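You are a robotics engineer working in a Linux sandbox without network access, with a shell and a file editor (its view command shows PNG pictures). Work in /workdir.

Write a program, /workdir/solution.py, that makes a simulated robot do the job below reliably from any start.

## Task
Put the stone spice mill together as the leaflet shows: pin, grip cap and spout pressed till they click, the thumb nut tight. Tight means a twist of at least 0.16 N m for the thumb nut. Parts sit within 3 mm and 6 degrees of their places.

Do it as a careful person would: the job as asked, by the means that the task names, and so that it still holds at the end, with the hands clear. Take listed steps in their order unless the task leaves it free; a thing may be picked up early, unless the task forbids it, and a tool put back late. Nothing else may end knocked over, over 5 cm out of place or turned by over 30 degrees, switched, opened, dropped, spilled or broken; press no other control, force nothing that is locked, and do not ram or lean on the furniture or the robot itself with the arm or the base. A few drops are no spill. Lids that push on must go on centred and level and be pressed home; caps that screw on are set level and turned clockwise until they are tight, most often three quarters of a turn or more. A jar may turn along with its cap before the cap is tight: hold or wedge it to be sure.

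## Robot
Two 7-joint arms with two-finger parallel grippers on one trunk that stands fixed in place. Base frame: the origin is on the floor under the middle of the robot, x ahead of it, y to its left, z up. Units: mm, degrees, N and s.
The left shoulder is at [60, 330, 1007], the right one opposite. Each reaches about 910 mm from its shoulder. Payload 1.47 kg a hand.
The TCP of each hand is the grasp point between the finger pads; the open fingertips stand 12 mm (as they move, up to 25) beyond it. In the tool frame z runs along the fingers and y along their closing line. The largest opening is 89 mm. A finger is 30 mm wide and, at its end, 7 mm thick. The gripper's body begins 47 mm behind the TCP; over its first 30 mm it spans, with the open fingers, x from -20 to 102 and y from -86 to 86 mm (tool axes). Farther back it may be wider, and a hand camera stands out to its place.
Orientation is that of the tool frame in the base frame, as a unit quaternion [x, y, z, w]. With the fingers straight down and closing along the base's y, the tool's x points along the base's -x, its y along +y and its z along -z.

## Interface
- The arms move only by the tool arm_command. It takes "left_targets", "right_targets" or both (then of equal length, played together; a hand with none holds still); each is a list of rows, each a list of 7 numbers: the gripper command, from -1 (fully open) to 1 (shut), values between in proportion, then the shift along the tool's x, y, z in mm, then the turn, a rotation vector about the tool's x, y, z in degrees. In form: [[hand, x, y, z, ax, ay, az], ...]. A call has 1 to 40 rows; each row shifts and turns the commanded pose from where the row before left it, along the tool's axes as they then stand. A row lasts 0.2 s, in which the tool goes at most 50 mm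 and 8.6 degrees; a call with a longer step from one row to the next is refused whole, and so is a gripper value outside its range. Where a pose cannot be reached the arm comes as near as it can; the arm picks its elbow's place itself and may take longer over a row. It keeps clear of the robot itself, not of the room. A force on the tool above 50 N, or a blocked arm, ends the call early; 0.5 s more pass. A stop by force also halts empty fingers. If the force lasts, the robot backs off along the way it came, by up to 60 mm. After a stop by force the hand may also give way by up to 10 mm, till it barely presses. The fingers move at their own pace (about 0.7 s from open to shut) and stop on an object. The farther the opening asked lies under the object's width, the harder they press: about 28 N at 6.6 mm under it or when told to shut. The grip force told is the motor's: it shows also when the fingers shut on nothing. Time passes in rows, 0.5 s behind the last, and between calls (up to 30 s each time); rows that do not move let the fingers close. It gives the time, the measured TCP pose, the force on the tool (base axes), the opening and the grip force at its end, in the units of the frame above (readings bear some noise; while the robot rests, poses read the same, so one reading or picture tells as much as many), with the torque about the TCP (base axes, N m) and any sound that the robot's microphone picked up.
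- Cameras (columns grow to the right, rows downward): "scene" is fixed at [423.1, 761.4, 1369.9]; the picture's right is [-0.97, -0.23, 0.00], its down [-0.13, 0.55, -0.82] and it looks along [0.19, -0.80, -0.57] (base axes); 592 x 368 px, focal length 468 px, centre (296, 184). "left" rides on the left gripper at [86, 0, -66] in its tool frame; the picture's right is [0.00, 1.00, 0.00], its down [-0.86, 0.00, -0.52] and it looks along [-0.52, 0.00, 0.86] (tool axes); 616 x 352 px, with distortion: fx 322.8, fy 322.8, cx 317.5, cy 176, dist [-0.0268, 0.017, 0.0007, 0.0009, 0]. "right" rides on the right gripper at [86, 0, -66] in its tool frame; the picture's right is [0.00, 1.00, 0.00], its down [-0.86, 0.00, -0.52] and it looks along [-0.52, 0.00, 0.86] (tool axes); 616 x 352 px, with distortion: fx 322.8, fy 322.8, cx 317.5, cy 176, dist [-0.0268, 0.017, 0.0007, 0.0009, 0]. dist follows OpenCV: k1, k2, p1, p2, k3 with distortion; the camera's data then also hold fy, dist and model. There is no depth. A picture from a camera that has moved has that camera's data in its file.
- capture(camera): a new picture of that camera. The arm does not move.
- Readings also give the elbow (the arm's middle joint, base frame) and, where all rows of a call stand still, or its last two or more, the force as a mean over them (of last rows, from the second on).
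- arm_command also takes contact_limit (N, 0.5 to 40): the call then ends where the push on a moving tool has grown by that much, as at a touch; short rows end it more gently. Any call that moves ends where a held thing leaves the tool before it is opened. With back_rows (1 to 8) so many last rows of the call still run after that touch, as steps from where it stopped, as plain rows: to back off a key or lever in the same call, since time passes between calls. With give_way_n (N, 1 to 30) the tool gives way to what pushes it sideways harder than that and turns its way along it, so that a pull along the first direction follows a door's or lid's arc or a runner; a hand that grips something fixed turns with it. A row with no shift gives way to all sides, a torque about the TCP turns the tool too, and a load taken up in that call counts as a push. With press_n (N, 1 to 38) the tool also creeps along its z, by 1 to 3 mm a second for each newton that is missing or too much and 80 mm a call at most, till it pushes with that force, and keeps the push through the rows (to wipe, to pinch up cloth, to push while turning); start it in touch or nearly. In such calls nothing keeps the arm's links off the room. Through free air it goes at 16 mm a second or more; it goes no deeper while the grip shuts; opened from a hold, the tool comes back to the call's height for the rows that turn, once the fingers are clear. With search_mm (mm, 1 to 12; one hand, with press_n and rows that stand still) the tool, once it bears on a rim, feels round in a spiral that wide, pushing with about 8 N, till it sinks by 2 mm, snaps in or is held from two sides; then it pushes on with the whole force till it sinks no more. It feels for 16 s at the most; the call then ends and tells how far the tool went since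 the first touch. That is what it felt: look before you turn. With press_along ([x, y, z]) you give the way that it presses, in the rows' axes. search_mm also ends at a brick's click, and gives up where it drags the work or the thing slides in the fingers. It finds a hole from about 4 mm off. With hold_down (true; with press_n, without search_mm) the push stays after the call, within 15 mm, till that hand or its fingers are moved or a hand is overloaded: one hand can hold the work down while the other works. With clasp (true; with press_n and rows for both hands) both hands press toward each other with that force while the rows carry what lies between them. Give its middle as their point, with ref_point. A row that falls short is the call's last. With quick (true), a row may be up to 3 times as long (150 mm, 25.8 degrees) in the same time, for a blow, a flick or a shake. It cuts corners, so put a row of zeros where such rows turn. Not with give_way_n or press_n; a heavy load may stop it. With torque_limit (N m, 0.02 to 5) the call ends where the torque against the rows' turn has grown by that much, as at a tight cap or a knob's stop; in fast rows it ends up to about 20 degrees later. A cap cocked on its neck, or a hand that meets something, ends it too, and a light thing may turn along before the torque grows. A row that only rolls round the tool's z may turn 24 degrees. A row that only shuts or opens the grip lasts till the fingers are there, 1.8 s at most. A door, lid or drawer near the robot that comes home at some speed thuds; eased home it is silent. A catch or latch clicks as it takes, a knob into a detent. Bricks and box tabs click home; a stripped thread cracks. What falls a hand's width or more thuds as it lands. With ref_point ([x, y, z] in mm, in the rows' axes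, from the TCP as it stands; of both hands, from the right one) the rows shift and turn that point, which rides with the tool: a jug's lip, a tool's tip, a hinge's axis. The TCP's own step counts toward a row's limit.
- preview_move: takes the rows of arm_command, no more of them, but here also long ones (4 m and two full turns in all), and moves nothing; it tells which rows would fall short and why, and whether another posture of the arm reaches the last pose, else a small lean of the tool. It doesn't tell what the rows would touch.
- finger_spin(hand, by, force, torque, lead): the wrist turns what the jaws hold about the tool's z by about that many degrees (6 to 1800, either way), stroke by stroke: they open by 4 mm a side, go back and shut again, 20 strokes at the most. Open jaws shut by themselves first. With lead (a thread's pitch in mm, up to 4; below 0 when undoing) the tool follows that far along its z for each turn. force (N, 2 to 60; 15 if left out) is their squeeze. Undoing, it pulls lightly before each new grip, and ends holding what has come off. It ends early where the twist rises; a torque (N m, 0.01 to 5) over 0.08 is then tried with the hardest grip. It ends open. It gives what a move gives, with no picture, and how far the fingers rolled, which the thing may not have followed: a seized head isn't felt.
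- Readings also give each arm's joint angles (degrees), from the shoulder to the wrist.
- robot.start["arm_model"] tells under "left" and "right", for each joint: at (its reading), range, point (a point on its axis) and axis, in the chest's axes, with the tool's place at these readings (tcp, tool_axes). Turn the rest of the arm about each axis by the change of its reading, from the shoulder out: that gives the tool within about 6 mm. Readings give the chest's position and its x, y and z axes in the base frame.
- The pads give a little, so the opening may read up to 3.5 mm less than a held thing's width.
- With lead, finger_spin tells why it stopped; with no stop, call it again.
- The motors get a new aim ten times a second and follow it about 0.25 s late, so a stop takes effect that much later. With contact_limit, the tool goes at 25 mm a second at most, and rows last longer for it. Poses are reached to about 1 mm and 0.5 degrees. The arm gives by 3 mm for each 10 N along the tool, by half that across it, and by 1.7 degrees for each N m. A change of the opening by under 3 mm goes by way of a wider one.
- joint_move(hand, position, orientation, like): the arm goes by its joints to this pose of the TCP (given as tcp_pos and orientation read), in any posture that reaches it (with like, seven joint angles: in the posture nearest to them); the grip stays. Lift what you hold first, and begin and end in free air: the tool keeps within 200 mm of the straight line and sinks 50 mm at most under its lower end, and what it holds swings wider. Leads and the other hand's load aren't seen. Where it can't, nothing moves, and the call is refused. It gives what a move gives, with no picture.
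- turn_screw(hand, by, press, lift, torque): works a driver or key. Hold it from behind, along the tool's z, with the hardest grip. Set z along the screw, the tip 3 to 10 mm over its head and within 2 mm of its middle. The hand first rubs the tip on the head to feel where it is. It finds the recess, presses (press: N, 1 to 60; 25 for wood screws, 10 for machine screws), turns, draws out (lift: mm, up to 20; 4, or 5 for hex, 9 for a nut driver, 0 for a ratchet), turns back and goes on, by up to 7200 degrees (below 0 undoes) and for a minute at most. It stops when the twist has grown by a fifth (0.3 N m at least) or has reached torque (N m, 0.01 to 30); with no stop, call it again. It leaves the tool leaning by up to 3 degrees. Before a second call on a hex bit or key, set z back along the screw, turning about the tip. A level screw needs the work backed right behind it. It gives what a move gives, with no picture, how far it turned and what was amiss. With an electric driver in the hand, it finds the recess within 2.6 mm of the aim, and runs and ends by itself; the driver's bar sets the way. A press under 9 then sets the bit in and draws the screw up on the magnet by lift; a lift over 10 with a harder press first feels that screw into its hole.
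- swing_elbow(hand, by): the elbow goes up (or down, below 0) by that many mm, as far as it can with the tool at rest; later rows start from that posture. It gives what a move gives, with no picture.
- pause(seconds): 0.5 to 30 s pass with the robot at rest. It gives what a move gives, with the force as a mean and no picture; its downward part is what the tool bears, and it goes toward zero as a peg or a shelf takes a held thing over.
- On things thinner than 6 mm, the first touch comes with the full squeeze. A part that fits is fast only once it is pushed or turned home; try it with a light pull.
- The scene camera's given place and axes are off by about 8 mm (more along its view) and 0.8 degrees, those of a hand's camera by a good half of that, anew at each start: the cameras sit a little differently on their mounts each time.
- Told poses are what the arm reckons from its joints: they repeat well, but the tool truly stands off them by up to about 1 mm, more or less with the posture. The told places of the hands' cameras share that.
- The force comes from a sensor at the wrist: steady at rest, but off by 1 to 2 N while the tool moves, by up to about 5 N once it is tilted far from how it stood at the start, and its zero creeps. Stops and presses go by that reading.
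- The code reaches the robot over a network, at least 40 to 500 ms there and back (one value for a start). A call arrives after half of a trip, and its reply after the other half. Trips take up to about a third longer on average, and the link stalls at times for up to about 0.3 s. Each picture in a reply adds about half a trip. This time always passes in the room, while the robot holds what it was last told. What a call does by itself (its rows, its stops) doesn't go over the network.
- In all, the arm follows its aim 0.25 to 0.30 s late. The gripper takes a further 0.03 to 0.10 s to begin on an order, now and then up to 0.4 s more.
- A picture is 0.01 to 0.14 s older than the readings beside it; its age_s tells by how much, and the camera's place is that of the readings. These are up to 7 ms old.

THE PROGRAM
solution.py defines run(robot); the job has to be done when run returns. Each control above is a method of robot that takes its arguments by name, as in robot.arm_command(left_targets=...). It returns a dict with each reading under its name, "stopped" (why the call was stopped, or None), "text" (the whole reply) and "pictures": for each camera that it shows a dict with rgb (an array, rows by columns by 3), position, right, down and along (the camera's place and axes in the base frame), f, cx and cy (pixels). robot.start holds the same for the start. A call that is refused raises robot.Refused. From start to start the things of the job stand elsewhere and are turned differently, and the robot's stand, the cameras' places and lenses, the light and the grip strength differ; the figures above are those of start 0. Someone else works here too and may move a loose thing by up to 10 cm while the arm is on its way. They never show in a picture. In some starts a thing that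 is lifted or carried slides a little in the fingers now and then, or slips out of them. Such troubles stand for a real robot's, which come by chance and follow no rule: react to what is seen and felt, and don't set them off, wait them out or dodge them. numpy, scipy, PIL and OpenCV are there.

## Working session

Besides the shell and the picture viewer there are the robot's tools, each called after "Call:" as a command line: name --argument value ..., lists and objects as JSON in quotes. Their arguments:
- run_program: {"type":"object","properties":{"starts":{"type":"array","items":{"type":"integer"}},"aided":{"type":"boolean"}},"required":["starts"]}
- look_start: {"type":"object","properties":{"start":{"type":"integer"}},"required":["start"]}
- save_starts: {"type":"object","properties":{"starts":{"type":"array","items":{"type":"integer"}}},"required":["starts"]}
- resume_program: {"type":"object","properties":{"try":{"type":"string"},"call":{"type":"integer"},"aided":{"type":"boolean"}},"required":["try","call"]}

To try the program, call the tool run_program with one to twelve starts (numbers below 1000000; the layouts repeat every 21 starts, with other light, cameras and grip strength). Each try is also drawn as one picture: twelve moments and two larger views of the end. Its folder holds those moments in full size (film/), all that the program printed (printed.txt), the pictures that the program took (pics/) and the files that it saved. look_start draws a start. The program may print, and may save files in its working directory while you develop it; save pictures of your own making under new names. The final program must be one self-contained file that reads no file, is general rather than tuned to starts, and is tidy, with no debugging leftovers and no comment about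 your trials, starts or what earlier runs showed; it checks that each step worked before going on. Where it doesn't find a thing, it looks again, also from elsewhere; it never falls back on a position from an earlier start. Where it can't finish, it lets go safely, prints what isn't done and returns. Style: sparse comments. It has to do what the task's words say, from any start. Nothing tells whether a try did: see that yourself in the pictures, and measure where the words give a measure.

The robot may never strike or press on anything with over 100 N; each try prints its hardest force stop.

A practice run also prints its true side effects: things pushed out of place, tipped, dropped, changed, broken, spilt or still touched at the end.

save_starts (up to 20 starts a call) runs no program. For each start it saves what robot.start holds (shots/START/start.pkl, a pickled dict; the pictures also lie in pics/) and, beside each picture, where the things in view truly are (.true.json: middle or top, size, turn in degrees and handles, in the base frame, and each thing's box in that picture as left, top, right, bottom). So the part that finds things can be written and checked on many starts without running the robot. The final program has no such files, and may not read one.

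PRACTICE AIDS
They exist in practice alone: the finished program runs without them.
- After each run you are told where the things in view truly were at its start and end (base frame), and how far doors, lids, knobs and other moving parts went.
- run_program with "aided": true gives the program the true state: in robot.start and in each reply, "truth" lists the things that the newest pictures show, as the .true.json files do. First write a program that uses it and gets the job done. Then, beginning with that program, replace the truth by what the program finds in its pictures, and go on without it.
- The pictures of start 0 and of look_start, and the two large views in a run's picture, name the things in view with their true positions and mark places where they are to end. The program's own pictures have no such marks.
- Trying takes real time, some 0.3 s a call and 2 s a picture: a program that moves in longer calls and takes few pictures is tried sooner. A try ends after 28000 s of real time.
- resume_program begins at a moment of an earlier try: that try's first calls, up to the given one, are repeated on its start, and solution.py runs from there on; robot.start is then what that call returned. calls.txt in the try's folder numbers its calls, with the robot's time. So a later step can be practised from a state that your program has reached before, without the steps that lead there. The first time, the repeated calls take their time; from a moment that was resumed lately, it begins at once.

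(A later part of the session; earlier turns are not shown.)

```bash
cd /workdir/dev; wc -l *.py; cat build.sh; cat 10_geom.py 20_sight.py
```

```text
   286 10_geom.py
   259 20_sight.py
    52 22_shapes.py
   277 24_scene.py
   181 30_hand.py
   123 40_plan.py
   370 50_job.py
    48 ba.py
    53 base0.py
    13 c1.py
     9 c2.py
    48 c3.py
     4 c4.py
     8 c5.py
    35 dbg.py
    74 ex1.py
    28 ex2.py
    43 ex3.py
    23 ex4.py
    28 ex5.py
    22 ex6.py
    57 exh.py
    53 feas.py
    21 k1.py
    38 lib.py
    12 mont.py
    38 off.py
    32 prof.py
    10 pw.py
     9 sv.py
     7 t1.py
    20 t10.py
    21 t11.py
    16 t12.py
    17 t13.py
    20 t14.py
     6 t15.py
    52 t16.py
    14 t17.py
    12 t18.py
    64 t2.py
    29 t3.py
    30 t4.py
    32 t5.py
    25 t6.py
     8 t7.py
    16 t8.py
     7 t9.py
  2650 total
#!/bin/bash
cd /workdir/dev; cat [0-9][0-9]_*.py dbg.py $1 > ../solution.py; python3 -m py_compile ../solution.py && python3 -m pyflakes ../solution.py 2>/dev/null | head
"""Assembles the stone spice mill in the order of its leaflet."""
import re
from collections import namedtuple
from contextlib import suppress
from functools import cached_property, lru_cache
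from itertools import combinations, product
from operator import itemgetter

import cv2
import numpy as np
from scipy.spatial.transform import Rotation

UP = np.array([0.0, 0.0, 1.0])
FULL_OPEN = 89.0
EASY_SPAN, FULL_SPAN = 638.0, 645.0
STILL = [0.0] * 6
first = itemgetter(0)

# Solids are upright prisms: x, y, half length, half width, corner radius, top.
# Each thing's origin is the middle of its foot; the mill's is on its pivot, x toward the spout.
SOLIDS = {
    "base": [(35, 0, 125, 90, 0, 17.5), (0, 0, 0, 0, 86, 100), (0, 0, 0, 0, 62, 104), (118, 0, 0, 0, 31, 22.5)],
    "rest": [(0, 0, 95, 20, 0, 6), (-75, 0, 20, 20, 0, 26), (-5, 0, 6, 20, 0, 13), (60, 0, 6, 20, 0, 13)],
    "pin": [(0, 0, 0, 0, 5, 76)],
    "spacer": [(0, 0, 0, 0, 10, 16)],
    "stone": [(0, 0, 0, 0, 60, 26.5), (0, -45, 0, 0, 4, 97)],
    "bar": [(0, 0, 30, 7.3, 0, 20)],
    "steel": [(0, 0, 0, 0, 13, 4)],
    "nut": [(0, 0, 0, 0, 13.5, 19)],
    "leather": [(0, 0, 0, 0, 13, 5)],
    "grip": [(0, 0, 0, 0, 11, 55)],
    "cap": [(0, 0, 0, 0, 11, 19)],
    "cup": [(0, 0, 0, 0, 26, 36)],
    "sieve": [(0, 0, 0, 0, 28, 21)],
    "spout": [(0, 0, 24.5, 19, 0, 18)],
    "leaflet": [(0, 12.5 * k, 210, 8, 0, 22 * k + 14) for k in range(13)],
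}

# The leaflet's steps: what a part goes on, its place there, and how far it goes down to that place.
SEATS = {
    "pin": ("base", (0, 0, 82), 22), "spacer": ("base", (0, 0, 104), 54), "stone": ("base", (0, 0, 104), 54),
    "bar": ("base", (0, 0, 120), 38), "steel": ("base", (0, 0, 140), 18), "nut": ("base", (0, 0, 152), 6),
    "leather": ("stone", (0, -45, 26.4), 71), "grip": ("stone", (0, -45, 31.2), 66), "cap": ("stone", (0, -45, 87), 10),
    "cup": ("base", (118, 0, 18), 5), "sieve": ("cup", (0, 0, 29.2), 7), "spout": ("base", (90, 0, 82), 18),
}
ON_REST = {"pin": (-75, 0, 5), "steel": (-5, 0, 13), "leather": (60, 0, 13)}
KEYED = {"base": 360, "rest": 360, "stone": 360, "bar": 180, "spout": 360}
TITLES = {
    "pin": "pivot pin", "spacer": "brass spacer", "stone": "top stone", "bar": "drive bar", "steel": "steel washer",
    "nut": "thumb nut", "leather": "leather washer", "grip": "mill grip", "cap": "grip cap", "cup": "flour cup",
    "sieve": "flour sieve", "spout": "flour spout", "base": "mill", "rest": "parts rest", "leaflet": "leaflet",
}

# Ways to hold a part: its width, the place of the fingertips on it, the headings allowed, and a penalty.
ANY, LENGTHWISE = None, (0, 180)
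HOLDS = {
    "pin": [(10, (0, 0, 31), ANY, 0), (10, (0, 0, 45), ANY, 3)],
    "spacer": [(19.5, (0, 0, 3.5), ANY, 0)],
    "stone": [(8, (0, -45, z), (off, off + 180), abs(off) / 5 + (z > 40)) for z in (38, 55) for off in (0, 8, -8, 15, -15)],
    "bar": [(14.5, (0, 0, 13), LENGTHWISE, 0), (60, (0, 0, 13), (90, 270), 4)],
    "steel": [(26, (0, 0, -2.5), ANY, 0), (26, (0, 0, 1.2), ANY, 8)],
    "nut": [(27, (0, 0, 5), ANY, 0)],
    "leather": [(26, (0, 0, -2.5), ANY, 0), (26, (0, 0, 1.2), ANY, 8)],
    "grip": [(22, (0, 0, 22), ANY, 0), (22, (0, 0, 42), ANY, 3)],
    "cap": [(22, (0, 0, 3.5), ANY, 0)],
    "cup": [(52, (0, 0, 14), ANY, 0), (52, (0, 0, 22), ANY, 1), (52, (0, 0, 28), ANY, 4)],
    "sieve": [(56, (0, 0, 8), ANY, 0), (56, (0, 0, 13), ANY, 2)],
    "spout": [(38, (x, 0, z), LENGTHWISE, (x - 8) / 4 + (z > 4)) for x in (8, 13, 18, 22) for z in (4, 9)],
}


def unit(v):
    v = np.asarray(v, float)
    return v / np.linalg.norm(v, axis=-1, keepdims=True)


def wrap(angle, period=360):
    return (angle + period / 2) % period - period / 2


def spin(degrees):
    c, s = np.cos(np.radians(degrees)), np.sin(np.radians(degrees))
    return np.array([[c, -s, 0], [s, c, 0], [0, 0, 1]])


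def turn(vector):
    return cv2.Rodrigues(np.radians(np.asarray(vector, float)))[0]


def turn_of(matrix):
    return Rotation.from_matrix(matrix).as_rotvec(degrees=True)


def attitude(heading, lean):
    """Fingers down, leaning toward the heading, with the camera ahead of them."""
    c, s = np.cos(np.radians(lean)), np.sin(np.radians(lean))
    return spin(heading) @ np.array([[c, 0, s], [0, -1, 0], [s, 0, -c]])


class Frame:
    def __init__(self, p=(0, 0, 0), R=np.eye(3)):
        self.p, self.R = np.array(p, float), R

    def __matmul__(self, other):
        if isinstance(other, Frame):
            return Frame(self.R @ other.p + self.p, self.R @ other.R)
        return np.asarray(other, float) @ self.R.T + self.p

    def __add__(self, shift):
        return Frame(self.p + shift, self.R)

    def __sub__(self, shift):
        return Frame(self.p - shift, self.R)

    @property
    def inverse(self):
        return Frame(-self.R.T @ self.p, self.R.T)

    @property
    def yaw(self):
        return np.degrees(np.arctan2(self.R[1, 0], self.R[0, 0]))

    @property
    def heading(self):
        return np.degrees(np.arctan2(self.R[0, 1], -self.R[1, 1]))

    @property
    def tilt(self):
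        return np.degrees(np.arccos(np.clip(self.R[2, 2], -1, 1)))


def fingertip(width):
    return np.sqrt(54.7 ** 2 - (width / 2 - 9.5) ** 2) - 30


def hand_boxes(width):
    """One half of the hand in tool axes: x, y and z ranges, the room it needs, a sampling step."""
    y, tip = width / 2, fingertip(width)
    return [
        (-15.5, 15.5, y, y + 6.5, tip - 38.5, tip, 0, 4),
        (-8, 8, y + 6.5, y + 13, tip - 42, tip - 6, 0.5, 6),
        (-14, 14, y + 2, y + 19, -48, tip - 38, 1.5, 7),
        (-8, 8, y + 17, y + 34, -70, tip - 48, 2, 8),
        (-8, 8, y + 32, y + 50, -80, tip - 57, 2, 9),
        (-28, 28, 0, 53, -80, -44, 3, 8),
        (-37, 37, 0, 53, -190, -80, 6, 16),
        (-58, -30, 0, 25, -117, -80, 4, 9),
        (74, 110, 0, 14, -98, -62, 5, 10),
    ]


@lru_cache(maxsize=None)
def hand_balls(width):
    balls = []
    for *ranges, room, step in hand_boxes(width):
        lo, hi = np.array(ranges[0::2]), np.array(ranges[1::2])
        axes = [np.linspace(a, b, int(np.ceil((b - a) / step)) + 1) for a, b in zip(lo, hi)]
        grid = np.stack(np.meshgrid(*axes), -1).reshape(-1, 3)
        grid = grid[(np.isclose(grid, lo) | np.isclose(grid, hi)).any(1)]
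        if room == 0:
            grid[(abs(grid[:, 0]) > 15) & (grid[:, 2] > hi[2] - 1)] *= [0.93, 1, (hi[2] - 1.1) / hi[2]]
        balls += [np.c_[grid * [1, side, 1], np.full(len(grid), room)] for side in (1, -1)]
    return np.vstack(balls)


@lru_cache(maxsize=None)
def part_balls(name):
    rings = []
    for x, y, hx, hy, r, top in SOLIDS[name]:
        a = np.radians(np.arange(5, 360, 10 if r > 20 else 30))
        px, py = x + np.sign(np.cos(a)) * hx + r * np.cos(a), y + np.sign(np.sin(a)) * hy + r * np.sin(a)
        rings += [np.c_[px, py, np.full(len(a), z), np.full(len(a), 5)] for z in (0, top)]
    return np.vstack(rings)


def wrist_of(tool, shoulder):
    """The wrist's middle, the point where it meets the tool's axis, and its joint's axis."""
    z = tool.R[:, 2]
    foot = tool.p - 247 * z
    out = unit((foot - shoulder) * [1, 1, 0]) + 0.3 * UP
    out = unit(out - z * (out @ z))
    return foot - 76 * out, foot, np.cross(z, out)


def arm_balls(tool, shoulder):
    wrist, foot, across = wrist_of(tool, shoulder)
    back = unit(shoulder - wrist)
    z = tool.R[:, 2]
    return np.array([[*(foot + 40 * z), 48], [*foot, 52], [*wrist, 72], [*(wrist + 50 * across), 66],
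                     [*(wrist - 50 * across), 66], [*(wrist + 80 * back), 62], [*(wrist + 160 * back), 55]])


class World:
    """The things on the table, by name, and how far a hand stays from them."""

    def __init__(self, table_z):
        self.table_z = table_z
        self.things, self.carriers, self.last_seen = {}, {}, {}
        self.corners = None

    def inset(self, points):
        """How far places lie inside the table's edge."""
        sides = (self.corners - np.roll(self.corners, 1, 0))[:2]
        offsets = (np.asarray(points)[..., :2] - self.corners.mean(0)) @ unit(sides).T
        return (np.linalg.norm(sides, axis=1) / 2 - np.abs(offsets)).min(-1)

    def put(self, name, at):
        """Gives a thing a new frame; what sits on it moves along."""
        if name in self.things:
            change = at @ self.things[name].inverse
            for rider in [part for part, carrier in self.carriers.items() if carrier == name]:
                self.put(rider, change @ self.things[rider])
        self.things[name] = at

    def take(self, name):
        self.carriers.pop(name, None)
        self.last_seen[name] = self.things.pop(name).p

    def seat(self, name):
        carrier, place, _ = SEATS[name]
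        return Frame(self.things[carrier] @ place, self.things["stone" if name == "bar" else carrier].R)

    def solids(self, skip=()):
        rows = []
        for name, at in self.things.items():
            if name in skip:
                continue
            if at.tilt > 20 and name != "leaflet":
                reach = max(s[5] for s in SOLIDS[name]) / 2
                middle = at @ [0, 0, reach]
                width = SOLIDS[name][0][2] + SOLIDS[name][0][4]
                rows.append((*middle[:2], 0, 0, 0, np.hypot(reach, width), middle[2] + width))
                continue
            for x, y, hx, hy, r, top in SOLIDS[name]:
                rows.append((*(at.p + spin(at.yaw) @ [x, y, 0])[:2], np.radians(at.yaw), hx, hy, r, at.p[2] + top))
        return np.array(rows, float).reshape(-1, 7)

    def side_gap(self, point, solids):
        return min((outside(point[None], solid)[0] for solid in solids), default=np.inf)

    def gap(self, balls, solids):
        floor = balls[:, 2] - balls[:, 3]
        least = floor.min() - self.table_z
        solids = solids[solids[:, 6] + 25 > floor.min()]
        if not len(solids):
            return least
        balls = balls[floor < solids[:, 6].max() + 25]
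        middle = (balls[:, :2].max(0) + balls[:, :2].min(0)) / 2
        span = (np.hypot(*(balls[:, :2] - middle).T) + balls[:, 3]).max() + 25
        near = np.hypot(*(solids[:, :2] - middle).T) < span + np.hypot(solids[:, 3], solids[:, 4]) + solids[:, 5]
        for solid in solids[near]:
            side, over = outside(balls, solid), balls[:, 2] - solid[6]
            apart = np.where((side > 0) & (over > 0), np.hypot(side, over), np.maximum(side, over))
            least = min(least, (apart - balls[:, 3]).min())
        return least

    def overhang(self, balls):
        """How deep a hand dips beyond the table's edge, where things stand that are not known."""
        beyond = balls[:, 3] - self.inset(balls)
        return max(0, (np.minimum(1.5 * (beyond - 35), 135) - (balls[:, 2] - balls[:, 3] - self.table_z)).max())


def outside(points, solid):
    """The level distance of points from a prism's side."""
    x, y, yaw, hx, hy, r, _ = solid
    dx, dy, c, s = points[:, 0] - x, points[:, 1] - y, np.cos(yaw), np.sin(yaw)
    u, v = np.abs(c * dx + s * dy) - hx, np.abs(c * dy - s * dx) - hy
    return np.hypot(np.maximum(u, 0), np.maximum(v, 0)) + np.minimum(np.maximum(u, v), 0) - r


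def carried(frame, balls):
    return np.c_[frame @ balls[:, :3], balls[:, 3]]


def grasp_at(point, width, heading, lean):
    """The tool's pose whose pads cover the upright line through a point, and reach down to that point."""
    R = attitude(heading, lean)
    corner = R @ [-12, 0, fingertip(width) - 3.5] - 3.5 * UP
    ahead = np.interp(lean, [0, 5, 10, 20, 45], [12, 11, 7, 4, 2]) * spin(heading)[:, 0]
    return Frame(point - ahead - corner, R)


def centred(hold, planned, point):
    """A part's frame in the tool once the pads have squared it and pushed it to their middle."""
    R = turn(np.degrees(np.cross(hold.R @ planned.R[1], [0, 1, 0]))) @ hold.R
    return Frame((hold @ point) * [1, 0, 1] - R @ point, R)


class Shape:
    """A solid of turned profiles (x, y, [(r, z), ...]) and boxes, less the cuts."""

    def __init__(self, *pieces, cuts=(), step=1.5):
        self.pieces = [(piece, self.raster(piece, -1), True) for piece in pieces]
        self.pieces += [(piece, self.raster(piece, 1), False) for piece in cuts]
        points, tangents, bodies, self.walls = [], [], [], []
        for piece, _, solid in self.pieces:
            if len(piece) == 3:
                x, y, profile = piece
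                for r, z in profile:
                    a = np.linspace(0, 2 * np.pi, int(np.clip(2 * np.pi * r / step, 16, 140)) if r else 0, endpoint=False)
                    points.append(np.c_[x + r * np.cos(a), y + r * np.sin(a), np.full(len(a), z)])
                    tangents.append(np.c_[-np.sin(a), np.cos(a), 0 * a])
                bodies.append(np.vstack(points[-len(profile):]))
                self.walls += [(x, y, *a, *b) for a, b in zip(profile, profile[1:])
                               if solid and a[0] and b[1] - a[1] > max(2.5, 2 * abs(b[0] - a[0]))]
                continue
            corners = np.array(list(product(*zip(piece[0::2], piece[1::2]))), float)
            bodies.append(np.vstack([stations(a, b, 20) for a, b in combinations(corners, 2)] + [corners]))
            for a, b in combinations(corners, 2):
                if np.count_nonzero(a != b) == 1:
                    along = stations(a, b, step)
                    points.append(along)
                    tangents.append(np.tile(unit(b - a), (len(along), 1)))
        points, tangents = np.vstack(points), np.vstack(tangents)
        around = np.array(list(product((-1, 1), repeat=3))) * 0.75
        filled = self.inside(points[:, None] + around).sum(1)
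        crease = (filled > 0) & (filled < 8) & (filled != 4) | (filled == 0) & self.inside(points[:, None] + 2 * around).any(1)
        self.points, self.tangents, self.step = points[crease], tangents[crease], step
        self.low, self.high = self.points.min(0), self.points.max(0)
        self.middle = (self.low + self.high) / 2
        self.bodies = [body for body, (_, _, solid) in zip(bodies, self.pieces) if solid]

    @staticmethod
    def raster(piece, grow):
        if len(piece) != 3:
            return np.reshape(piece, (3, 2)) + 0.2 * grow * np.array([-1, 1])
        outline = np.round((np.array(piece[2]) + [0, 5]) * 8).astype(np.int32)
        grid = cv2.fillPoly(np.zeros(outline.max(0)[::-1] + 8, np.uint8), [outline], 1)
        return (cv2.dilate if grow > 0 else cv2.erode)(grid, np.ones((5, 5), np.uint8)) > 0

    def inside(self, points):
        x, y, z = np.moveaxis(points, -1, 0)
        result = np.zeros(x.shape, bool)
        for piece, grid, solid in self.pieces:
            if len(piece) == 3:
                r = np.minimum(np.hypot(x - piece[0], y - piece[1]) * 8 + 0.5, grid.shape[1] - 1)
                hit = grid[np.clip(z * 8 + 40.5, 0, len(grid) - 1).astype(int), r.astype(int)]
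            else:
                hit = ((points > grid[:, 0]) & (points < grid[:, 1])).all(-1)
            result = result | hit if solid else result & ~hit
        return result

    def hides(self, points, eye):
        rays = unit(eye - points) + 1e-9
        bounds = (np.array([self.low, self.high])[:, None] - points) / rays
        enter, leave = np.maximum(bounds.min(0).max(1), 0.7), bounds.max(0).min(1)
        hidden = leave > enter
        if hidden.any():
            enter, leave = enter[hidden], leave[hidden]
            count = int(np.clip((leave - enter).max() / 1.2, 4, 90))
            t = enter[:, None] + (leave - enter)[:, None] * np.linspace(0, 1, count) ** 1.3
            hidden[hidden] = self.inside(points[hidden, None] + t[..., None] * rays[hidden, None]).any(1)
        return hidden

    def edges(self, eye):
        """The creases and outlines that show from the eye: points and their directions."""
        points, tangents = [self.points], [self.tangents]
        for x, y, r0, z0, r1, z1 in self.walls:
            away = np.hypot(eye[0] - x, eye[1] - y)
            radius = r0 + (r1 - r0) * (eye[2] - z0) / (z1 - z0)
            if away > 1.2 * abs(radius):
                for side in (1, -1):
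                    a = np.arctan2(eye[1] - y, eye[0] - x) + side * np.arccos(radius / away)
                    ends = np.array([[x + r * np.cos(a), y + r * np.sin(a), z] for r, z in ((r0, z0), (r1, z1))])
                    points.append(stations(*ends, self.step))
                    tangents.append(np.tile(unit(ends[1] - ends[0]), (len(points[-1]), 1)))
        points, tangents = np.vstack(points), np.vstack(tangents)
        shown = ~self.hides(points, eye)
        return points[shown], tangents[shown]


def stations(a, b, step):
    count = int(np.clip(np.linalg.norm(b - a) / step, 2, 50))
    return a + (b - a) * (np.arange(count)[:, None] + 0.5) / count


def tube(inner, outer, top, foot=0, x=0, y=0):
    return x, y, [(inner, foot), (outer, foot), (outer, top), (inner, top)]


@lru_cache(maxsize=None)
def finger_shape(width):
    boxes = [(x0, x1, y0, y1, z0, z1) for x0, x1, y0, y1, z0, z1, *_ in hand_boxes(width)[:4]]
    boxes = [(x0 - 1, x1 + 1, *sorted((side * (y0 - 0.8), side * (y1 + 1.5))), z0, z1 + 0.5)
             for x0, x1, y0, y1, z0, z1 in boxes for side in (1, -1)]
    return Shape(*boxes, step=10)


class View:
    """A picture of a hand's camera, with the pose that the hand had."""

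    def __init__(self, picture, hand):
        self.hand, self.tool, self.width = hand, hand.tool, hand.width
        self.screens = [(finger_shape(round(self.width)), self.tool)]
        self.focal = np.array([picture["f"], picture.get("fy", picture["f"])], float)
        self.centre = np.array([picture["cx"], picture["cy"]], float)
        self.dist = np.array(picture.get("dist", np.zeros(5)), float)
        self.rgb = np.ascontiguousarray(picture["rgb"][..., :3], np.float32)
        self.size, self.tones = np.array(self.rgb.shape[1::-1]), {}

    @property
    def eye(self):
        return self.tool @ self.hand.mount

    def bend(self, flat):
        k1, k2, p1, p2, k3 = self.dist
        x, y = flat[..., 0], flat[..., 1]
        rr = np.minimum(x * x + y * y, 3)
        gain = 1 + rr * (k1 + rr * (k2 + rr * k3)) + 2 * p1 * y + 2 * p2 * x
        return np.stack([x * gain + p2 * rr, y * gain + p1 * rr], -1)

    def project(self, points, eye=None):
        seen = (eye or self.eye).inverse @ points
        return self.bend(seen[..., :2] / np.maximum(seen[..., 2:], 1)) * self.focal + self.centre

    def ground(self, pixels, z):
        """Where the rays of these pixels meet a level plane."""
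        flat = target = (np.asarray(pixels, float) - self.centre) / self.focal
        for _ in range(4):
            flat = flat + target - self.bend(flat)
        eye = self.eye
        rays = np.concatenate([flat, np.ones_like(flat[..., :1])], -1) @ eye.R.T
        return eye.p + rays * (z - eye.p[2]) / np.minimum(rays[..., 2:], -0.05)

    def within(self, pixels, margin=3):
        return ((pixels > margin) & (pixels < self.size - 1 - margin)).all(-1)

    def sample(self, image, pixels):
        flat = pixels.astype(np.float32).reshape(len(pixels), -1, 2)
        values = cv2.remap(image, flat, None, cv2.INTER_LINEAR, borderMode=cv2.BORDER_REPLICATE)
        return values.reshape(pixels.shape[:-1] + image.shape[2:])

    def clear(self, points, screens=()):
        shown = self.within(self.project(points))
        for shape, at in [*self.screens, *screens]:
            back = at.inverse
            shown[shown] = ~shape.hides(back @ points[shown], back @ self.eye.p)
        return shown

    def trace(self, at, points, tangents):
        """Pixels of edge points, and the unit normals of the edges there."""
        pixels = self.project(at @ points)
        along = unit(self.project(at @ (points + 0.3 * tangents)) - pixels + 1e-9)
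        return pixels, along[:, ::-1] * [1, -1]

    def outline(self, shape, at, screens=()):
        points, tangents = shape.edges(at.inverse @ self.eye.p)
        steep = np.abs(np.sum(tangents * unit(at.inverse @ self.eye.p - points), 1))
        shown = self.clear(at @ points, screens) & (steep < 0.97)
        return points[shown], tangents[shown]

    def snap(self, pixels, normals, reach):
        """The nearest strong colour step across each edge point, and how clear it is (0 to 1)."""
        offsets = np.arange(-reach - 1.5, reach + 1.6, 0.5)
        across = pixels[:, None] + offsets[:, None] * normals[:, None]
        beside = normals[:, None, ::-1] * [1, -1]
        colours = sum(self.sample(self.rgb, across + k * beside) for k in (-1.2, 0, 1.2)) / 3
        step = np.linalg.norm(colours[:, 4:] - colours[:, :-4], axis=-1)
        offsets, mid = offsets[3:-3], step[:, 1:-1]
        peaks = (mid >= step[:, :-2]) & (mid > step[:, 2:])
        best = (peaks * mid * np.exp(-(offsets / (reach + 0.5)) ** 2)).argmax(1)
        rows = np.arange(len(best))
        a, b, c = (step[rows, best + k] for k in range(3))
        found = offsets[best] + 0.25 * np.clip((a - c) / np.minimum(a - 2 * b + c, -1e-6), -1, 1)
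        contrast = b / (colours[rows, best + 3].mean(-1) + 25)
        return pixels + found[:, None] * normals, peaks[rows, best] * np.clip(contrast / 0.3 - 0.2, 0, 1)

    @cached_property
    def grain(self):
        """Per pixel, how sharp an edge is there, as a vector at twice its normal's angle."""
        soft = np.log(cv2.GaussianBlur(self.rgb, (0, 0), 0.7) + 25)
        gx, gy = (cv2.Sobel(soft, cv2.CV_32F, *d, scale=1 / 8) for d in ((1, 0), (0, 1)))
        xx, yy, xy = (gx * gx).sum(-1), (gy * gy).sum(-1), (gx * gy).sum(-1)
        level = 0.4 * (xx + yy) + cv2.GaussianBlur(xx + yy, (0, 0), 2) + 0.035 ** 2
        return np.dstack([xx - yy, 2 * xy]) / level[..., None]

    def slide(self, pixels, normals, reach):
        """How well the edges lie on the picture's for each shift up to the reach, in pixels."""
        span, total = 2 * reach + 1, np.zeros((2 * reach + 1,) * 2, np.float32)
        corners = np.round(pixels).astype(int) - reach
        low = corners.min(0)
        along, across = np.moveaxis(window(self.grain, low, corners.max(0) + span), -1, 0).copy()
        for (u, v), (x, y) in zip(corners - low, normals.tolist()):
            total += (x * x - y * y) * along[v:v + span, u:u + span] + 2 * x * y * across[v:v + span, u:u + span]
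        return total / len(pixels)

    def tone(self, name):
        """Per pixel, how much the colour is that of the named thing (0 to 1)."""
        low, high, dull, vivid = key = TONES[name]
        if key not in self.tones:
            red, green = np.moveaxis(self.tint - self.hand.table_tint, -1, 0)
            hue, chroma = np.degrees(np.arctan2(green, red)), np.hypot(red, green)
            fit = np.minimum(np.minimum(hue - low, high - hue) / 5, np.minimum(chroma - dull, vivid - chroma) / 0.06)
            self.tones[key] = (np.clip(fit + 0.5, 0, 1) * ~self.fingers).astype(np.float32)
        return self.tones[key]

    @cached_property
    def tint(self):
        return -np.diff(np.log(cv2.GaussianBlur(self.rgb, (0, 0), 0.8) + 8), axis=-1)

    @cached_property
    def fingers(self):
        boxes = [np.array(list(product(*zip(b[0:6:2], b[1:6:2])))) for b in hand_boxes(self.width)[:4]]
        return self.cover([self.tool @ (box * [1, side, 1]) for box in boxes for side in (1, -1)], 2)

    def cover(self, bodies, grow=0):
        """The pixels that these convex bodies, each a set of points, take up."""
        mask, back = np.zeros(self.size[::-1], np.uint8), self.eye.inverse
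        for points in bodies:
            points = points[(back @ points)[:, 2] > 15]
            if len(points) > 2:
                cv2.fillConvexPoly(mask, cv2.convexHull(np.round(8 * self.project(points)).astype(np.int32)), 1, shift=3)
        return swell(mask, grow)


def window(image, low, high):
    """A part of an image, filled with zeros beyond its border."""
    part = np.zeros((*(high - low)[::-1], *image.shape[2:]), np.float32)
    a, b = np.maximum(low, 0), np.minimum(high, image.shape[1::-1])
    if (b > a).all():
        part[a[1] - low[1]:b[1] - low[1], a[0] - low[0]:b[0] - low[0]] = image[a[1]:b[1], a[0]:b[0]]
    return part


def swell(mask, by):
    disc = cv2.getStructuringElement(cv2.MORPH_ELLIPSE, (2 * abs(by) + 1,) * 2)
    return (cv2.dilate if by > 0 else cv2.erode)(mask.astype(np.uint8), disc) > 0


def moved(at, change, pivot=None):
    pivot = pivot or Frame(at.p)
    return pivot @ Frame(change[:3], turn(change[3:])) @ pivot.inverse @ at


def solve(residuals, spreads):
    """The change that best explains the residuals (pixels); spreads tell how far each value may stray."""
    spreads = np.array(spreads, float)
    free, change = np.flatnonzero(spreads), np.zeros(len(spreads))
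    base, weights = residuals(change)
    slopes = np.stack([(residuals(0.01 * np.eye(len(change))[k])[0] - base) / 0.01 for k in free], 1)
    for scale in (2, 1, 0.6, 0.5):
        trust = weights / (1 + ((base + slopes @ change[free]) / scale) ** 2) ** 2 / 2
        normal = slopes.T @ (slopes * trust[:, None]) + np.diag(spreads[free] ** -2)
        change[free] = -np.linalg.solve(normal, slopes.T @ (base * trust))
    return change
```

```bash
cd /workdir/dev; cat 22_shapes.py 24_scene.py
```

```text
TRAY = [(0, 0, [(0, 80), (85.8, 80), (85.8, 100), (82.6, 100), (82.6, 82), (0, 82)]),
        (0, 0, [(5.4, 82), (61.8, 82), (61.8, 101.6), (59.5, 103.6), (5.4, 103.6)])]
SHAPES = {
    "tray": Shape(*TRAY, step=5),
    "base": Shape(*TRAY, (-89.7, 159.6, -89.6, 89.6, 0, 16.5), tube(0, 60, 80, 16.5), tube(27.2, 30.4, 22.5, 16.5, 118),
                  tube(0, 2.2, 91, 82, 75.7, 9), tube(0, 2.2, 91, 82, 75.7, -9),
                  cuts=[(79.5, 90, -21, 21, 82, 110)], step=3),
    "leaflet": Shape((-210, 210, 0, 305, -2, 0), step=8),
    "rest": Shape((-95, 95, -20, 20, 0, 6), (-95, -55, -20, 20, 0, 26), (-11, 1, -20, 20, 0, 13), (54, 66, -20, 20, 0, 13),
                  cuts=[tube(0, 5.5, 26, 5, -75)], step=3),
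    "pin": Shape((0, 0, [(0, 0), (5, 0), (5, 62), (4, 62), (4, 75.5), (0, 76)])),
    "spacer": Shape(tube(5.9, 9.7, 15.7)),
    "stone": Shape((0, 0, [(19.9, 0), (59.8, 0), (59.8, 24), (58, 26.4), (19.9, 26.4)]), tube(0, 3.9, 96.5, 26, 0, -45),
                   cuts=[(-31.5, 31.5, -7.8, 7.8, 16, 30)], step=2),
    "bar": Shape((-29.9, 29.9, -7.2, 7.2, 0, 19.8), cuts=[tube(0, 5.5, 19.8)]),
    "steel": Shape(tube(6.2, 12.9, 3.7)),
    "nut": Shape((0, 0, [(4, 0), (9, 0), (9, 6.5), (13.4, 6.5), (13.4, 16.8), (0, 19), (0, 12), (4, 12)])),
    "leather": Shape(tube(4.8, 12.9, 4.7)),
    "grip": Shape((0, 0, [(5.6, 0), (10, 0), (10.9, 2), (10.9, 53), (10, 55), (5.6, 55)])),
    "cap": Shape((0, 0, [(4.3, 0), (10.8, 0), (10.9, 13.5), (6, 18.7), (0, 18.7), (0, 12), (4.3, 12)])),
    "cup": Shape((0, 0, [(0, 0), (25.7, 0), (25.9, 35.8), (23.8, 35.8), (23.8, 2.8), (0, 2.8)]), step=2),
    "sieve": Shape((0, 0, [(0, 0), (23, 0), (23, 6.6), (27.8, 6.6), (27.8, 20.7), (25.1, 20.7), (25.1, 8.8), (19.5, 8.8),
                           (19.5, 3.2), (0, 3.2)]), step=2),
    "spout": Shape((-24.5, 24.5, -19, 19, 0, 2.7), (-24.5, 24.5, 15.7, 19, 0, 18), (-24.5, 24.5, -19, -15.7, 0, 18),
                   cuts=[tube(0, 3.2, 2.7, 0, -15.7, 9), tube(0, 3.2, 2.7, 0, -15.7, -9)]),
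}

# Colours as they differ from the table's: ranges of hue and of chroma.
BRASS, WOOD, GREY = (59, 120, 0.25, 9), (45, 59, 0.36, 9), (10, 70, 0.12, 0.37)
TONES = {
    "tray": BRASS, "base": BRASS, "leaflet": GREY, "rest": WOOD, "pin": GREY, "spacer": BRASS, "stone": GREY, "bar": WOOD,
    "steel": GREY, "nut": BRASS, "leather": (13, 32, 0.5, 9), "grip": WOOD, "cap": (-15, 17, 0.5, 9), "cup": GREY,
    "sieve": BRASS, "spout": BRASS, "table": (-999, 999, -1, 0.11),
}
FILLS = {"tray": 0.35, "base": 0.15, "leaflet": 0.5, "pin": 0.4, "spacer": 0.5, "steel": 0.45, "leather": 0.6, "cup": 0.45, "sieve": 0.5}

# How a dropped part can lie: the turn that tips it, and the angle after which it looks the same.
ON_SIDE, UPSIDE_DOWN = (0, 90, 0), (180, 0, 0)
FALLS = {
    "pin": [(ON_SIDE, 360)], "spacer": [(ON_SIDE, 180)], "grip": [(ON_SIDE, 180)], "bar": [((90, 0, 0), 180)],
    "spout": [((90, 0, 0), 360), ((-90, 0, 0), 360), (UPSIDE_DOWN, 360)],
    **{name: [(ON_SIDE, 360), (UPSIDE_DOWN, 1)] for name in ("nut", "cap", "cup", "sieve")},
}

# Straight stretches of a finger's outline, from its pad's face and its tip.
FINGER_LINES = [
    ((15.6, 2, -1.4), (15.6, 6, -1.4)), ((15.76, 6.95, -5), (15.76, 6.95, -14)), ((7.7, 13.92, -10), (7.7, 13.92, -24)),
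    ((-10, 0, -0.6), (10, 0, -0.6)), ((-14.8, 0.06, -5), (-14.8, 0.06, -22)),
]
MOUNT = Frame([86, 0, -66], turn([0, -31.1, 0]) @ spin(90))


def matches(views, name, at, reach, screens):
    """For each view: the thing's visible edge points, their normals, where the picture has them, and how clearly."""
    found = []
    for view in views:
        points, tangents = view.outline(SHAPES[name], at, screens)
        if len(points) > 5:
            pixels, normals = view.trace(at, points, tangents)
            found.append((view, points, normals, *view.snap(pixels, normals, reach)))
    return found


def misfit(found, at, mount=None):
    errors = [np.sum((view.project(at @ points, mount and view.tool @ mount) - pixels) * normals, 1)
              for view, points, normals, pixels, _ in found]
    return np.concatenate(errors), np.concatenate([clear * np.where(points[:, 2] == 0, 0.35, 1) for _, points, _, _, clear in found])


def refine(views, name, at, spreads, screens=(), pivot=None):
    for reach in (3, 2, 1.5):
        found = matches(views, name, at, reach, screens)
        if found:
            at = moved(at, solve(lambda change: misfit(found, moved(at, change, pivot)), spreads), pivot)
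    return at


def judge(views, name, at, screens=()):
    """How surely the pictures show the thing there (0 to 1), and the share of it that they can show."""
    total = weight = best = 0
    for view, points, normals, pixels, clear in matches(views, name, at, 2, screens):
        error = np.sum((view.project(at @ points) - pixels) * normals, 1)
        edges = np.mean(np.minimum(2 * clear, 1) * np.exp(-(error / 1.1) ** 2))
        share = len(points) / len(SHAPES[name].edges(at.inverse @ view.eye.p)[0])
        body = view.cover([at @ b for b in SHAPES[name].bodies])
        free = ~view.fingers & ~view.cover([place @ b for shape, place in screens for b in shape.bodies])
        inner, outer = swell(body, -1) & ~view.fingers, swell(body, 5) & ~swell(body, 2) & free
        if (inner & free).sum() > 0.3 * inner.sum():
            inner &= free
        tone = view.tone(name)
        colour = min(1, tone[inner].sum() / (inner.sum() + 1) / FILLS.get(name, 0.7)) * (1 - tone[outer].sum() / (outer.sum() + 5))
        total, weight, best = total + share ** 2 * edges * colour, weight + share ** 2, max(best, share)
    return total / (weight + 0.05), best


def scan(view, name, at, reach, screens=(), tone=None):
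    """The best fit of the thing shifted level by up to the reach in pixels: its score and its frame."""
    shape = SHAPES[name]
    points, tangents = view.outline(shape, at, screens) if tone is None else shape.edges(at.inverse @ view.eye.p)
    if len(points) < 8:
        return 0, at
    every = len(points) // 90 + 1
    score = view.slide(*view.trace(at, points[::every], tangents[::every]), reach)
    if tone is not None:
        bodies = [view.project(at @ body) for body in shape.bodies]
        low, high = np.floor(np.vstack(bodies).min(0)).astype(int) - 6, np.ceil(np.vstack(bodies).max(0)).astype(int) + 7
        if (high - low).max() > 700:
            return 0, at
        mask = np.zeros((high - low)[::-1], np.uint8)
        for body in bodies:
            cv2.fillConvexPoly(mask, cv2.convexHull(np.round(body - low).astype(np.int32)), 1)
        area = window(tone, low - reach, high + reach)
        inner, outer = (cv2.matchTemplate(area, (m / m.sum()).astype(np.float32), cv2.TM_CCORR)
                        for m in (mask, swell(mask, 5) & ~swell(mask, 2)))
        score = (np.maximum(score, 0) + 0.1) * np.minimum(1, inner / FILLS.get(name, 0.7)) * (1 - outer)
    shift = np.array(np.unravel_index(score.argmax(), score.shape))[::-1] - reach
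    middle = np.mean(at @ points, 0)
    return score.max(), at + (view.ground(view.project(middle) + shift, middle[2]) - middle)


def twist(views, name, at, angles, screens):
    """The thing turned about its axis by the one of these angles that best fits its edges."""
    def score(frame):
        total = 0
        for view in views:
            points, tangents = view.outline(SHAPES[name], frame, screens)
            telling = np.abs(np.hypot(*points[:, :2].T) - 38) < 17 if name == "stone" else points[:, 2] > 0
            if telling.any():
                total += view.slide(*view.trace(frame, points[telling], tangents[telling]), 1).max() * telling.sum()
        return total
    return max((at @ Frame(R=spin(angle)) for angle in angles), key=score)


def plumb(view, name, at, heights, screens):
    """The thing moved up or down to where it fits the picture best, and how sure that is."""
    _, height = max((scan(view, name, at + h * UP, 1, screens)[0] - abs(h) / 300, h) for h in heights)
    found = refine([view], name, at + height * UP, [0.1, 0.1, 2, 0, 0, name in KEYED], screens)
    return found, judge([view], name, found, screens)[0]


def seeds_of(mask, cell):
    """Pixels spread over a mask, one for each of its patches that is about a cell wide."""
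    v, u = np.nonzero(swell(swell(mask, -1), 1))
    pixels, seeds = np.c_[u, v].astype(float), []
    while len(pixels):
        middle = pixels[0]
        for _ in range(2):
            middle = pixels[np.abs(pixels - middle).max(1) <= cell].mean(0)
        near = np.abs(pixels - middle).max(1) <= cell
        if near.sum() > 12:
            seeds.append(middle)
        near[0] = True
        pixels = pixels[~near]
    return seeds


def postures(name, fallen):
    """The ways in which a part can come to rest."""
    if not fallen:
        return [spin(yaw) for yaw in range(0, 1 if name == "stone" else KEYED.get(name, 1), 10)]
    return [spin(yaw) @ turn(tip) for tip, period in FALLS.get(name, ()) for yaw in range(0, period, 12)]


def posed(name, R, middle, floor):
    shape = SHAPES[name]
    return Frame([*(middle - R @ shape.middle)[:2], floor - (shape.points @ R[2]).min() * (R[2, 2] < 0.9)], R)


class Scene(World):
    """Finds the things in the pictures of the hands' cameras."""

    def screens(self, *skip):
        return [(SHAPES[name], at) for name, at in self.things.items() if name not in skip]

    def spreads(self, name, at, height=0):
        return [3, 3, height, 0, 0, 3 if name in KEYED or at.tilt > 20 else 0]

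    def track(self, view, name, at, within=8, swing=0, height=0):
        """The thing's frame as the picture shows it near the expected one, and how sure that is."""
        screens = self.screens(name)
        reach = int(within * view.focal[0] / np.linalg.norm(at @ SHAPES[name].middle - view.eye.p)) + 1
        tries = [moved(at, [0, 0, 0, 0, 0, angle]) for angle in np.arange(-swing, swing + 1, 3)]
        _, found = max((scan(view, name, guess, reach, screens) for guess in tries), key=first)
        found = refine([view], name, found, self.spreads(name, at, height), screens)
        return found, judge([view], name, found, screens)[0]

    def candidates(self, views, name, turns, floor, anywhere=False):
        """Places where the thing may be, with how sure each is, the surest first."""
        shape, screens, rough = SHAPES[name], self.screens(name), []
        size = np.linalg.norm(shape.high - shape.low) / 2
        for view in views:
            taken = view.cover([at @ b for s, at in screens for b in s.bodies if (at @ b)[:, 2].max() > floor + 3], 1)
            tone = view.tone(name) * ~taken
            cell = int(np.clip(0.8 * size * view.focal[0] / (view.eye.p[2] - floor), 14, 70))
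            for seed in seeds_of(tone > 0.5, cell):
                middle = view.ground(seed, floor + shape.middle[2])
                if np.linalg.norm(middle - view.eye.p) < 750 and (anywhere or self.inset(middle) > -15):
                    rough.append(max((scan(view, name, posed(name, R, middle, floor), cell + 4, tone=tone) for R in turns),
                                     key=first))
        fits = []
        for score, at in sorted(rough, key=lambda fit: -fit[0])[:10]:
            if score > 0.08 and not any(np.linalg.norm(at.p - other.p) < 3 and np.allclose(at.R, other.R, atol=0.15) for _, other in fits):
                at = refine(views, name, at, self.spreads(name, at), screens)
                fits.append((judge(views, name, at, screens)[0], at))
        return sorted(fits, key=lambda fit: -fit[0])

    def find(self, views, name):
        """Looks for a loose thing wherever it can stand or lie; tells whether it was found."""
        screens, fits = self.screens(name), [(0, None, None)]
        if name in ON_REST and "rest" in self.things:
            for view in views:
                at, _ = self.track(view, name, Frame(self.things["rest"] @ ON_REST[name]))
                at = refine(views, name, at, self.spreads(name, at), screens)
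                if np.linalg.norm(self.things["rest"] @ ON_REST[name] - at.p) < 6:
                    fits.append((2 * judge(views, name, at, screens)[0], at, "rest"))
        for fallen in (False, True):
            turns = postures(name, fallen)
            if turns and max(fits, key=first)[0] < 0.42:
                fits += [(*fit, None) for fit in self.candidates(views, name, turns, self.table_z)]
        sure, at, carrier = max(fits, key=first)
        LOG("find", name, round(sure, 2), at and at.p.round(1), at and round(at.tilt), carrier)
        if sure < 0.28:
            return False
        if KEYED.get(name) == 360 and at.tilt < 20:
            at = twist(views, name, at, range(0, 360, 3 if name == "stone" else 180), screens)
            at = refine(views, name, at, self.spreads(name, at), screens)
        self.put(name, at)
        self.carriers[name] = carrier
        return True

    def find_mill(self, views):
        """The mill's frame and how sure that is; until the table is known, at any height."""
        known, best = self.corners is not None, (0, None)
        for rise, view in product([0] if known else [0, -15, 15, -30, 30, -45, 45, -60, 60], views):
            for _, at in self.candidates([view], "tray", [np.eye(3)], self.table_z + rise, anywhere=True)[:1]:
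                at = refine([view], "tray", at, [3, 3, 0 if known else 8, 0, 0, 0], self.screens("base", "tray"))
                _, at = max((scan(view, "base", Frame(at.p, spin(yaw)), 2) for yaw in range(0, 360, 3)), key=first)
                at = refine(views, "base", at, [2, 2, 0 if known else 3, 0, 0, 2], self.screens("base"))
                best = max(best, (judge(views, "base", at, self.screens("base"))[0], at), key=first)
            if best[0] > 0.45:
                break
        return best

    def find_table(self, views):
        """The table's corners: the rectangle round all that has its colour and hangs together with the mill."""
        centre, offsets = self.things["base"].p, np.arange(-700, 701, 4.0)
        grid = np.stack(np.meshgrid(centre[0] + offsets, centre[1] + offsets, self.table_z), -1)[:, :, 0]
        votes = np.zeros(grid.shape[:2])
        for view in views:
            pixels = view.project(grid)
            votes += view.sample(view.tone("table"), pixels) * view.within(pixels)
        near = np.linalg.norm(grid - centre, axis=-1) < 170
        _, labels = cv2.connectedComponents((swell(swell(votes > 0.7, -2), 2) | near).astype(np.uint8))
        mine = (labels == labels[near][0]) & (votes > 0.7)
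        self.corners = cv2.boxPoints(cv2.minAreaRect(grid[mine][:, :2].astype(np.float32))).astype(float)

    def find_leaflet(self, views):
        """The leaflet leans at a far edge of the table: its frame, from where its paper meets the table's colour."""
        rim = np.array([(x, 0, 0, 0, -1, 0) for x in range(-200, 201, 20)]
                       + [(210 * side, y, 0, side, 0, 0) for y in range(10, 160, 20) for side in (1, -1)], float)
        offsets = np.array(list(product(range(-150, 151, 6), range(-330, -60, 6), [1.5])))
        best = -np.inf, None
        for a, b in zip(self.corners, np.roll(self.corners, 1, 0)):
            back = unit((a + b) / 2 - self.corners.mean(0))
            if back @ unit(self.corners.mean(0)) < 0.4:
                continue
            for angle in (-4, 0, 4):
                edge = Frame([*(a + b) / 2, self.table_z], spin(np.degrees(np.arctan2(back[1], back[0])) - 90 + angle))
                places, R, score = edge @ offsets, edge.R @ turn([60, 0, 0]), 0
                for view, side in product(views, (1, -1)):
                    pixels = view.project(places[:, None] + (rim[:, :3] + 5 * side * rim[:, 3:]) @ R.T)
                    score = score + side * (view.sample(view.tone("table"), pixels) * view.within(pixels)).sum(1)
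                best = max(best, (score.max(), Frame(places[score.argmax()], R)), key=first)
        return best[0] / len(rim), refine(views, "leaflet", best[1], [3, 3, 0, 0, 0, 1], self.screens())


def finger_edges(view):
    lines = FINGER_LINES if view.width > 20 else FINGER_LINES[:3]
    points = np.vstack([stations(np.array(a), np.array(b), 1.2) for a, b in lines]) + [0, view.width / 2, fingertip(view.width)]
    tangents = np.vstack([np.tile(unit(np.subtract(b, a)), (len(stations(np.array(a), np.array(b), 1.2)), 1)) for a, b in lines])
    points, tangents = (np.vstack([half, half * [1, -1, 1]]) for half in (points, tangents))
    pixels, normals = view.trace(view.tool, points, tangents)
    shown = view.within(pixels)
    return points[shown], pixels[shown], normals[shown]


def calibrate(hand, finger_views, mill_views=(), mill=None):
    """Fits the camera's mount to the fingers' outlines, and also to the mill once that is found."""
    if mill is None:
        fits = []
        for depth in np.arange(-27, 27.1, 1.5):
            hand.mount = MOUNT @ Frame([0, 0, depth])
            score = sum(view.slide(*finger_edges(view)[1:], 45) for view in finger_views)
            fits.append((score.max(), depth, *np.unravel_index(score.argmax(), score.shape)))
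        _, depth, row, column = max(fits)
        scale = ((MOUNT.inverse @ [8, 0, 15])[2] - depth) / finger_views[0].focal[0]
        hand.mount = MOUNT @ Frame([(45 - column) * scale, (45 - row) * scale, depth])
    for reach in (5, 3, 2, 2) if mill is None else (4, 3, 2, 2):
        found = matches(mill_views, "base", mill, reach, ())
        fingers = [(view, points, normals, *view.snap(pixels, normals, reach))
                   for view in finger_views for points, pixels, normals in [finger_edges(view)]]

        def residuals(change):
            mount = hand.mount @ Frame(change[:3], turn(change[3:6]))
            parts = [misfit([match], match[0].tool, mount) for match in fingers]
            if found:
                errors, weights = misfit(found, moved(mill, change[6:]), mount)
                parts.append((errors, 0.3 * weights))
            return [np.concatenate(column) for column in zip(*parts)]

        change = solve(residuals, [9, 9, 9, 0.3, 0.3, 0.3] + ([3, 3, 3, 0, 0, 2] if found else [0] * 6))
        hand.mount = hand.mount @ Frame(change[:3], turn(change[3:6]))
        mill = mill and moved(mill, change[6:])
    return mill


def table_tint(views, table_z):
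    """The table's colour in this camera: the bluest that covers much of the ground ahead."""
    grid = np.stack(np.meshgrid(np.arange(400, 950, 6.0), np.arange(-350, 350, 6.0), table_z), -1).reshape(-1, 3)
    tints = []
    for view in views:
        pixels = view.project(grid)
        u, v = pixels[view.within(pixels)].astype(int).T
        tints.append(view.tint[v, u][view.rgb[v, u, 1] > 60])
    tints = np.vstack(tints)
    warmth = tints.sum(1)
    return np.median(tints[warmth < np.percentile(warmth, 4) + 0.16], 0)
```

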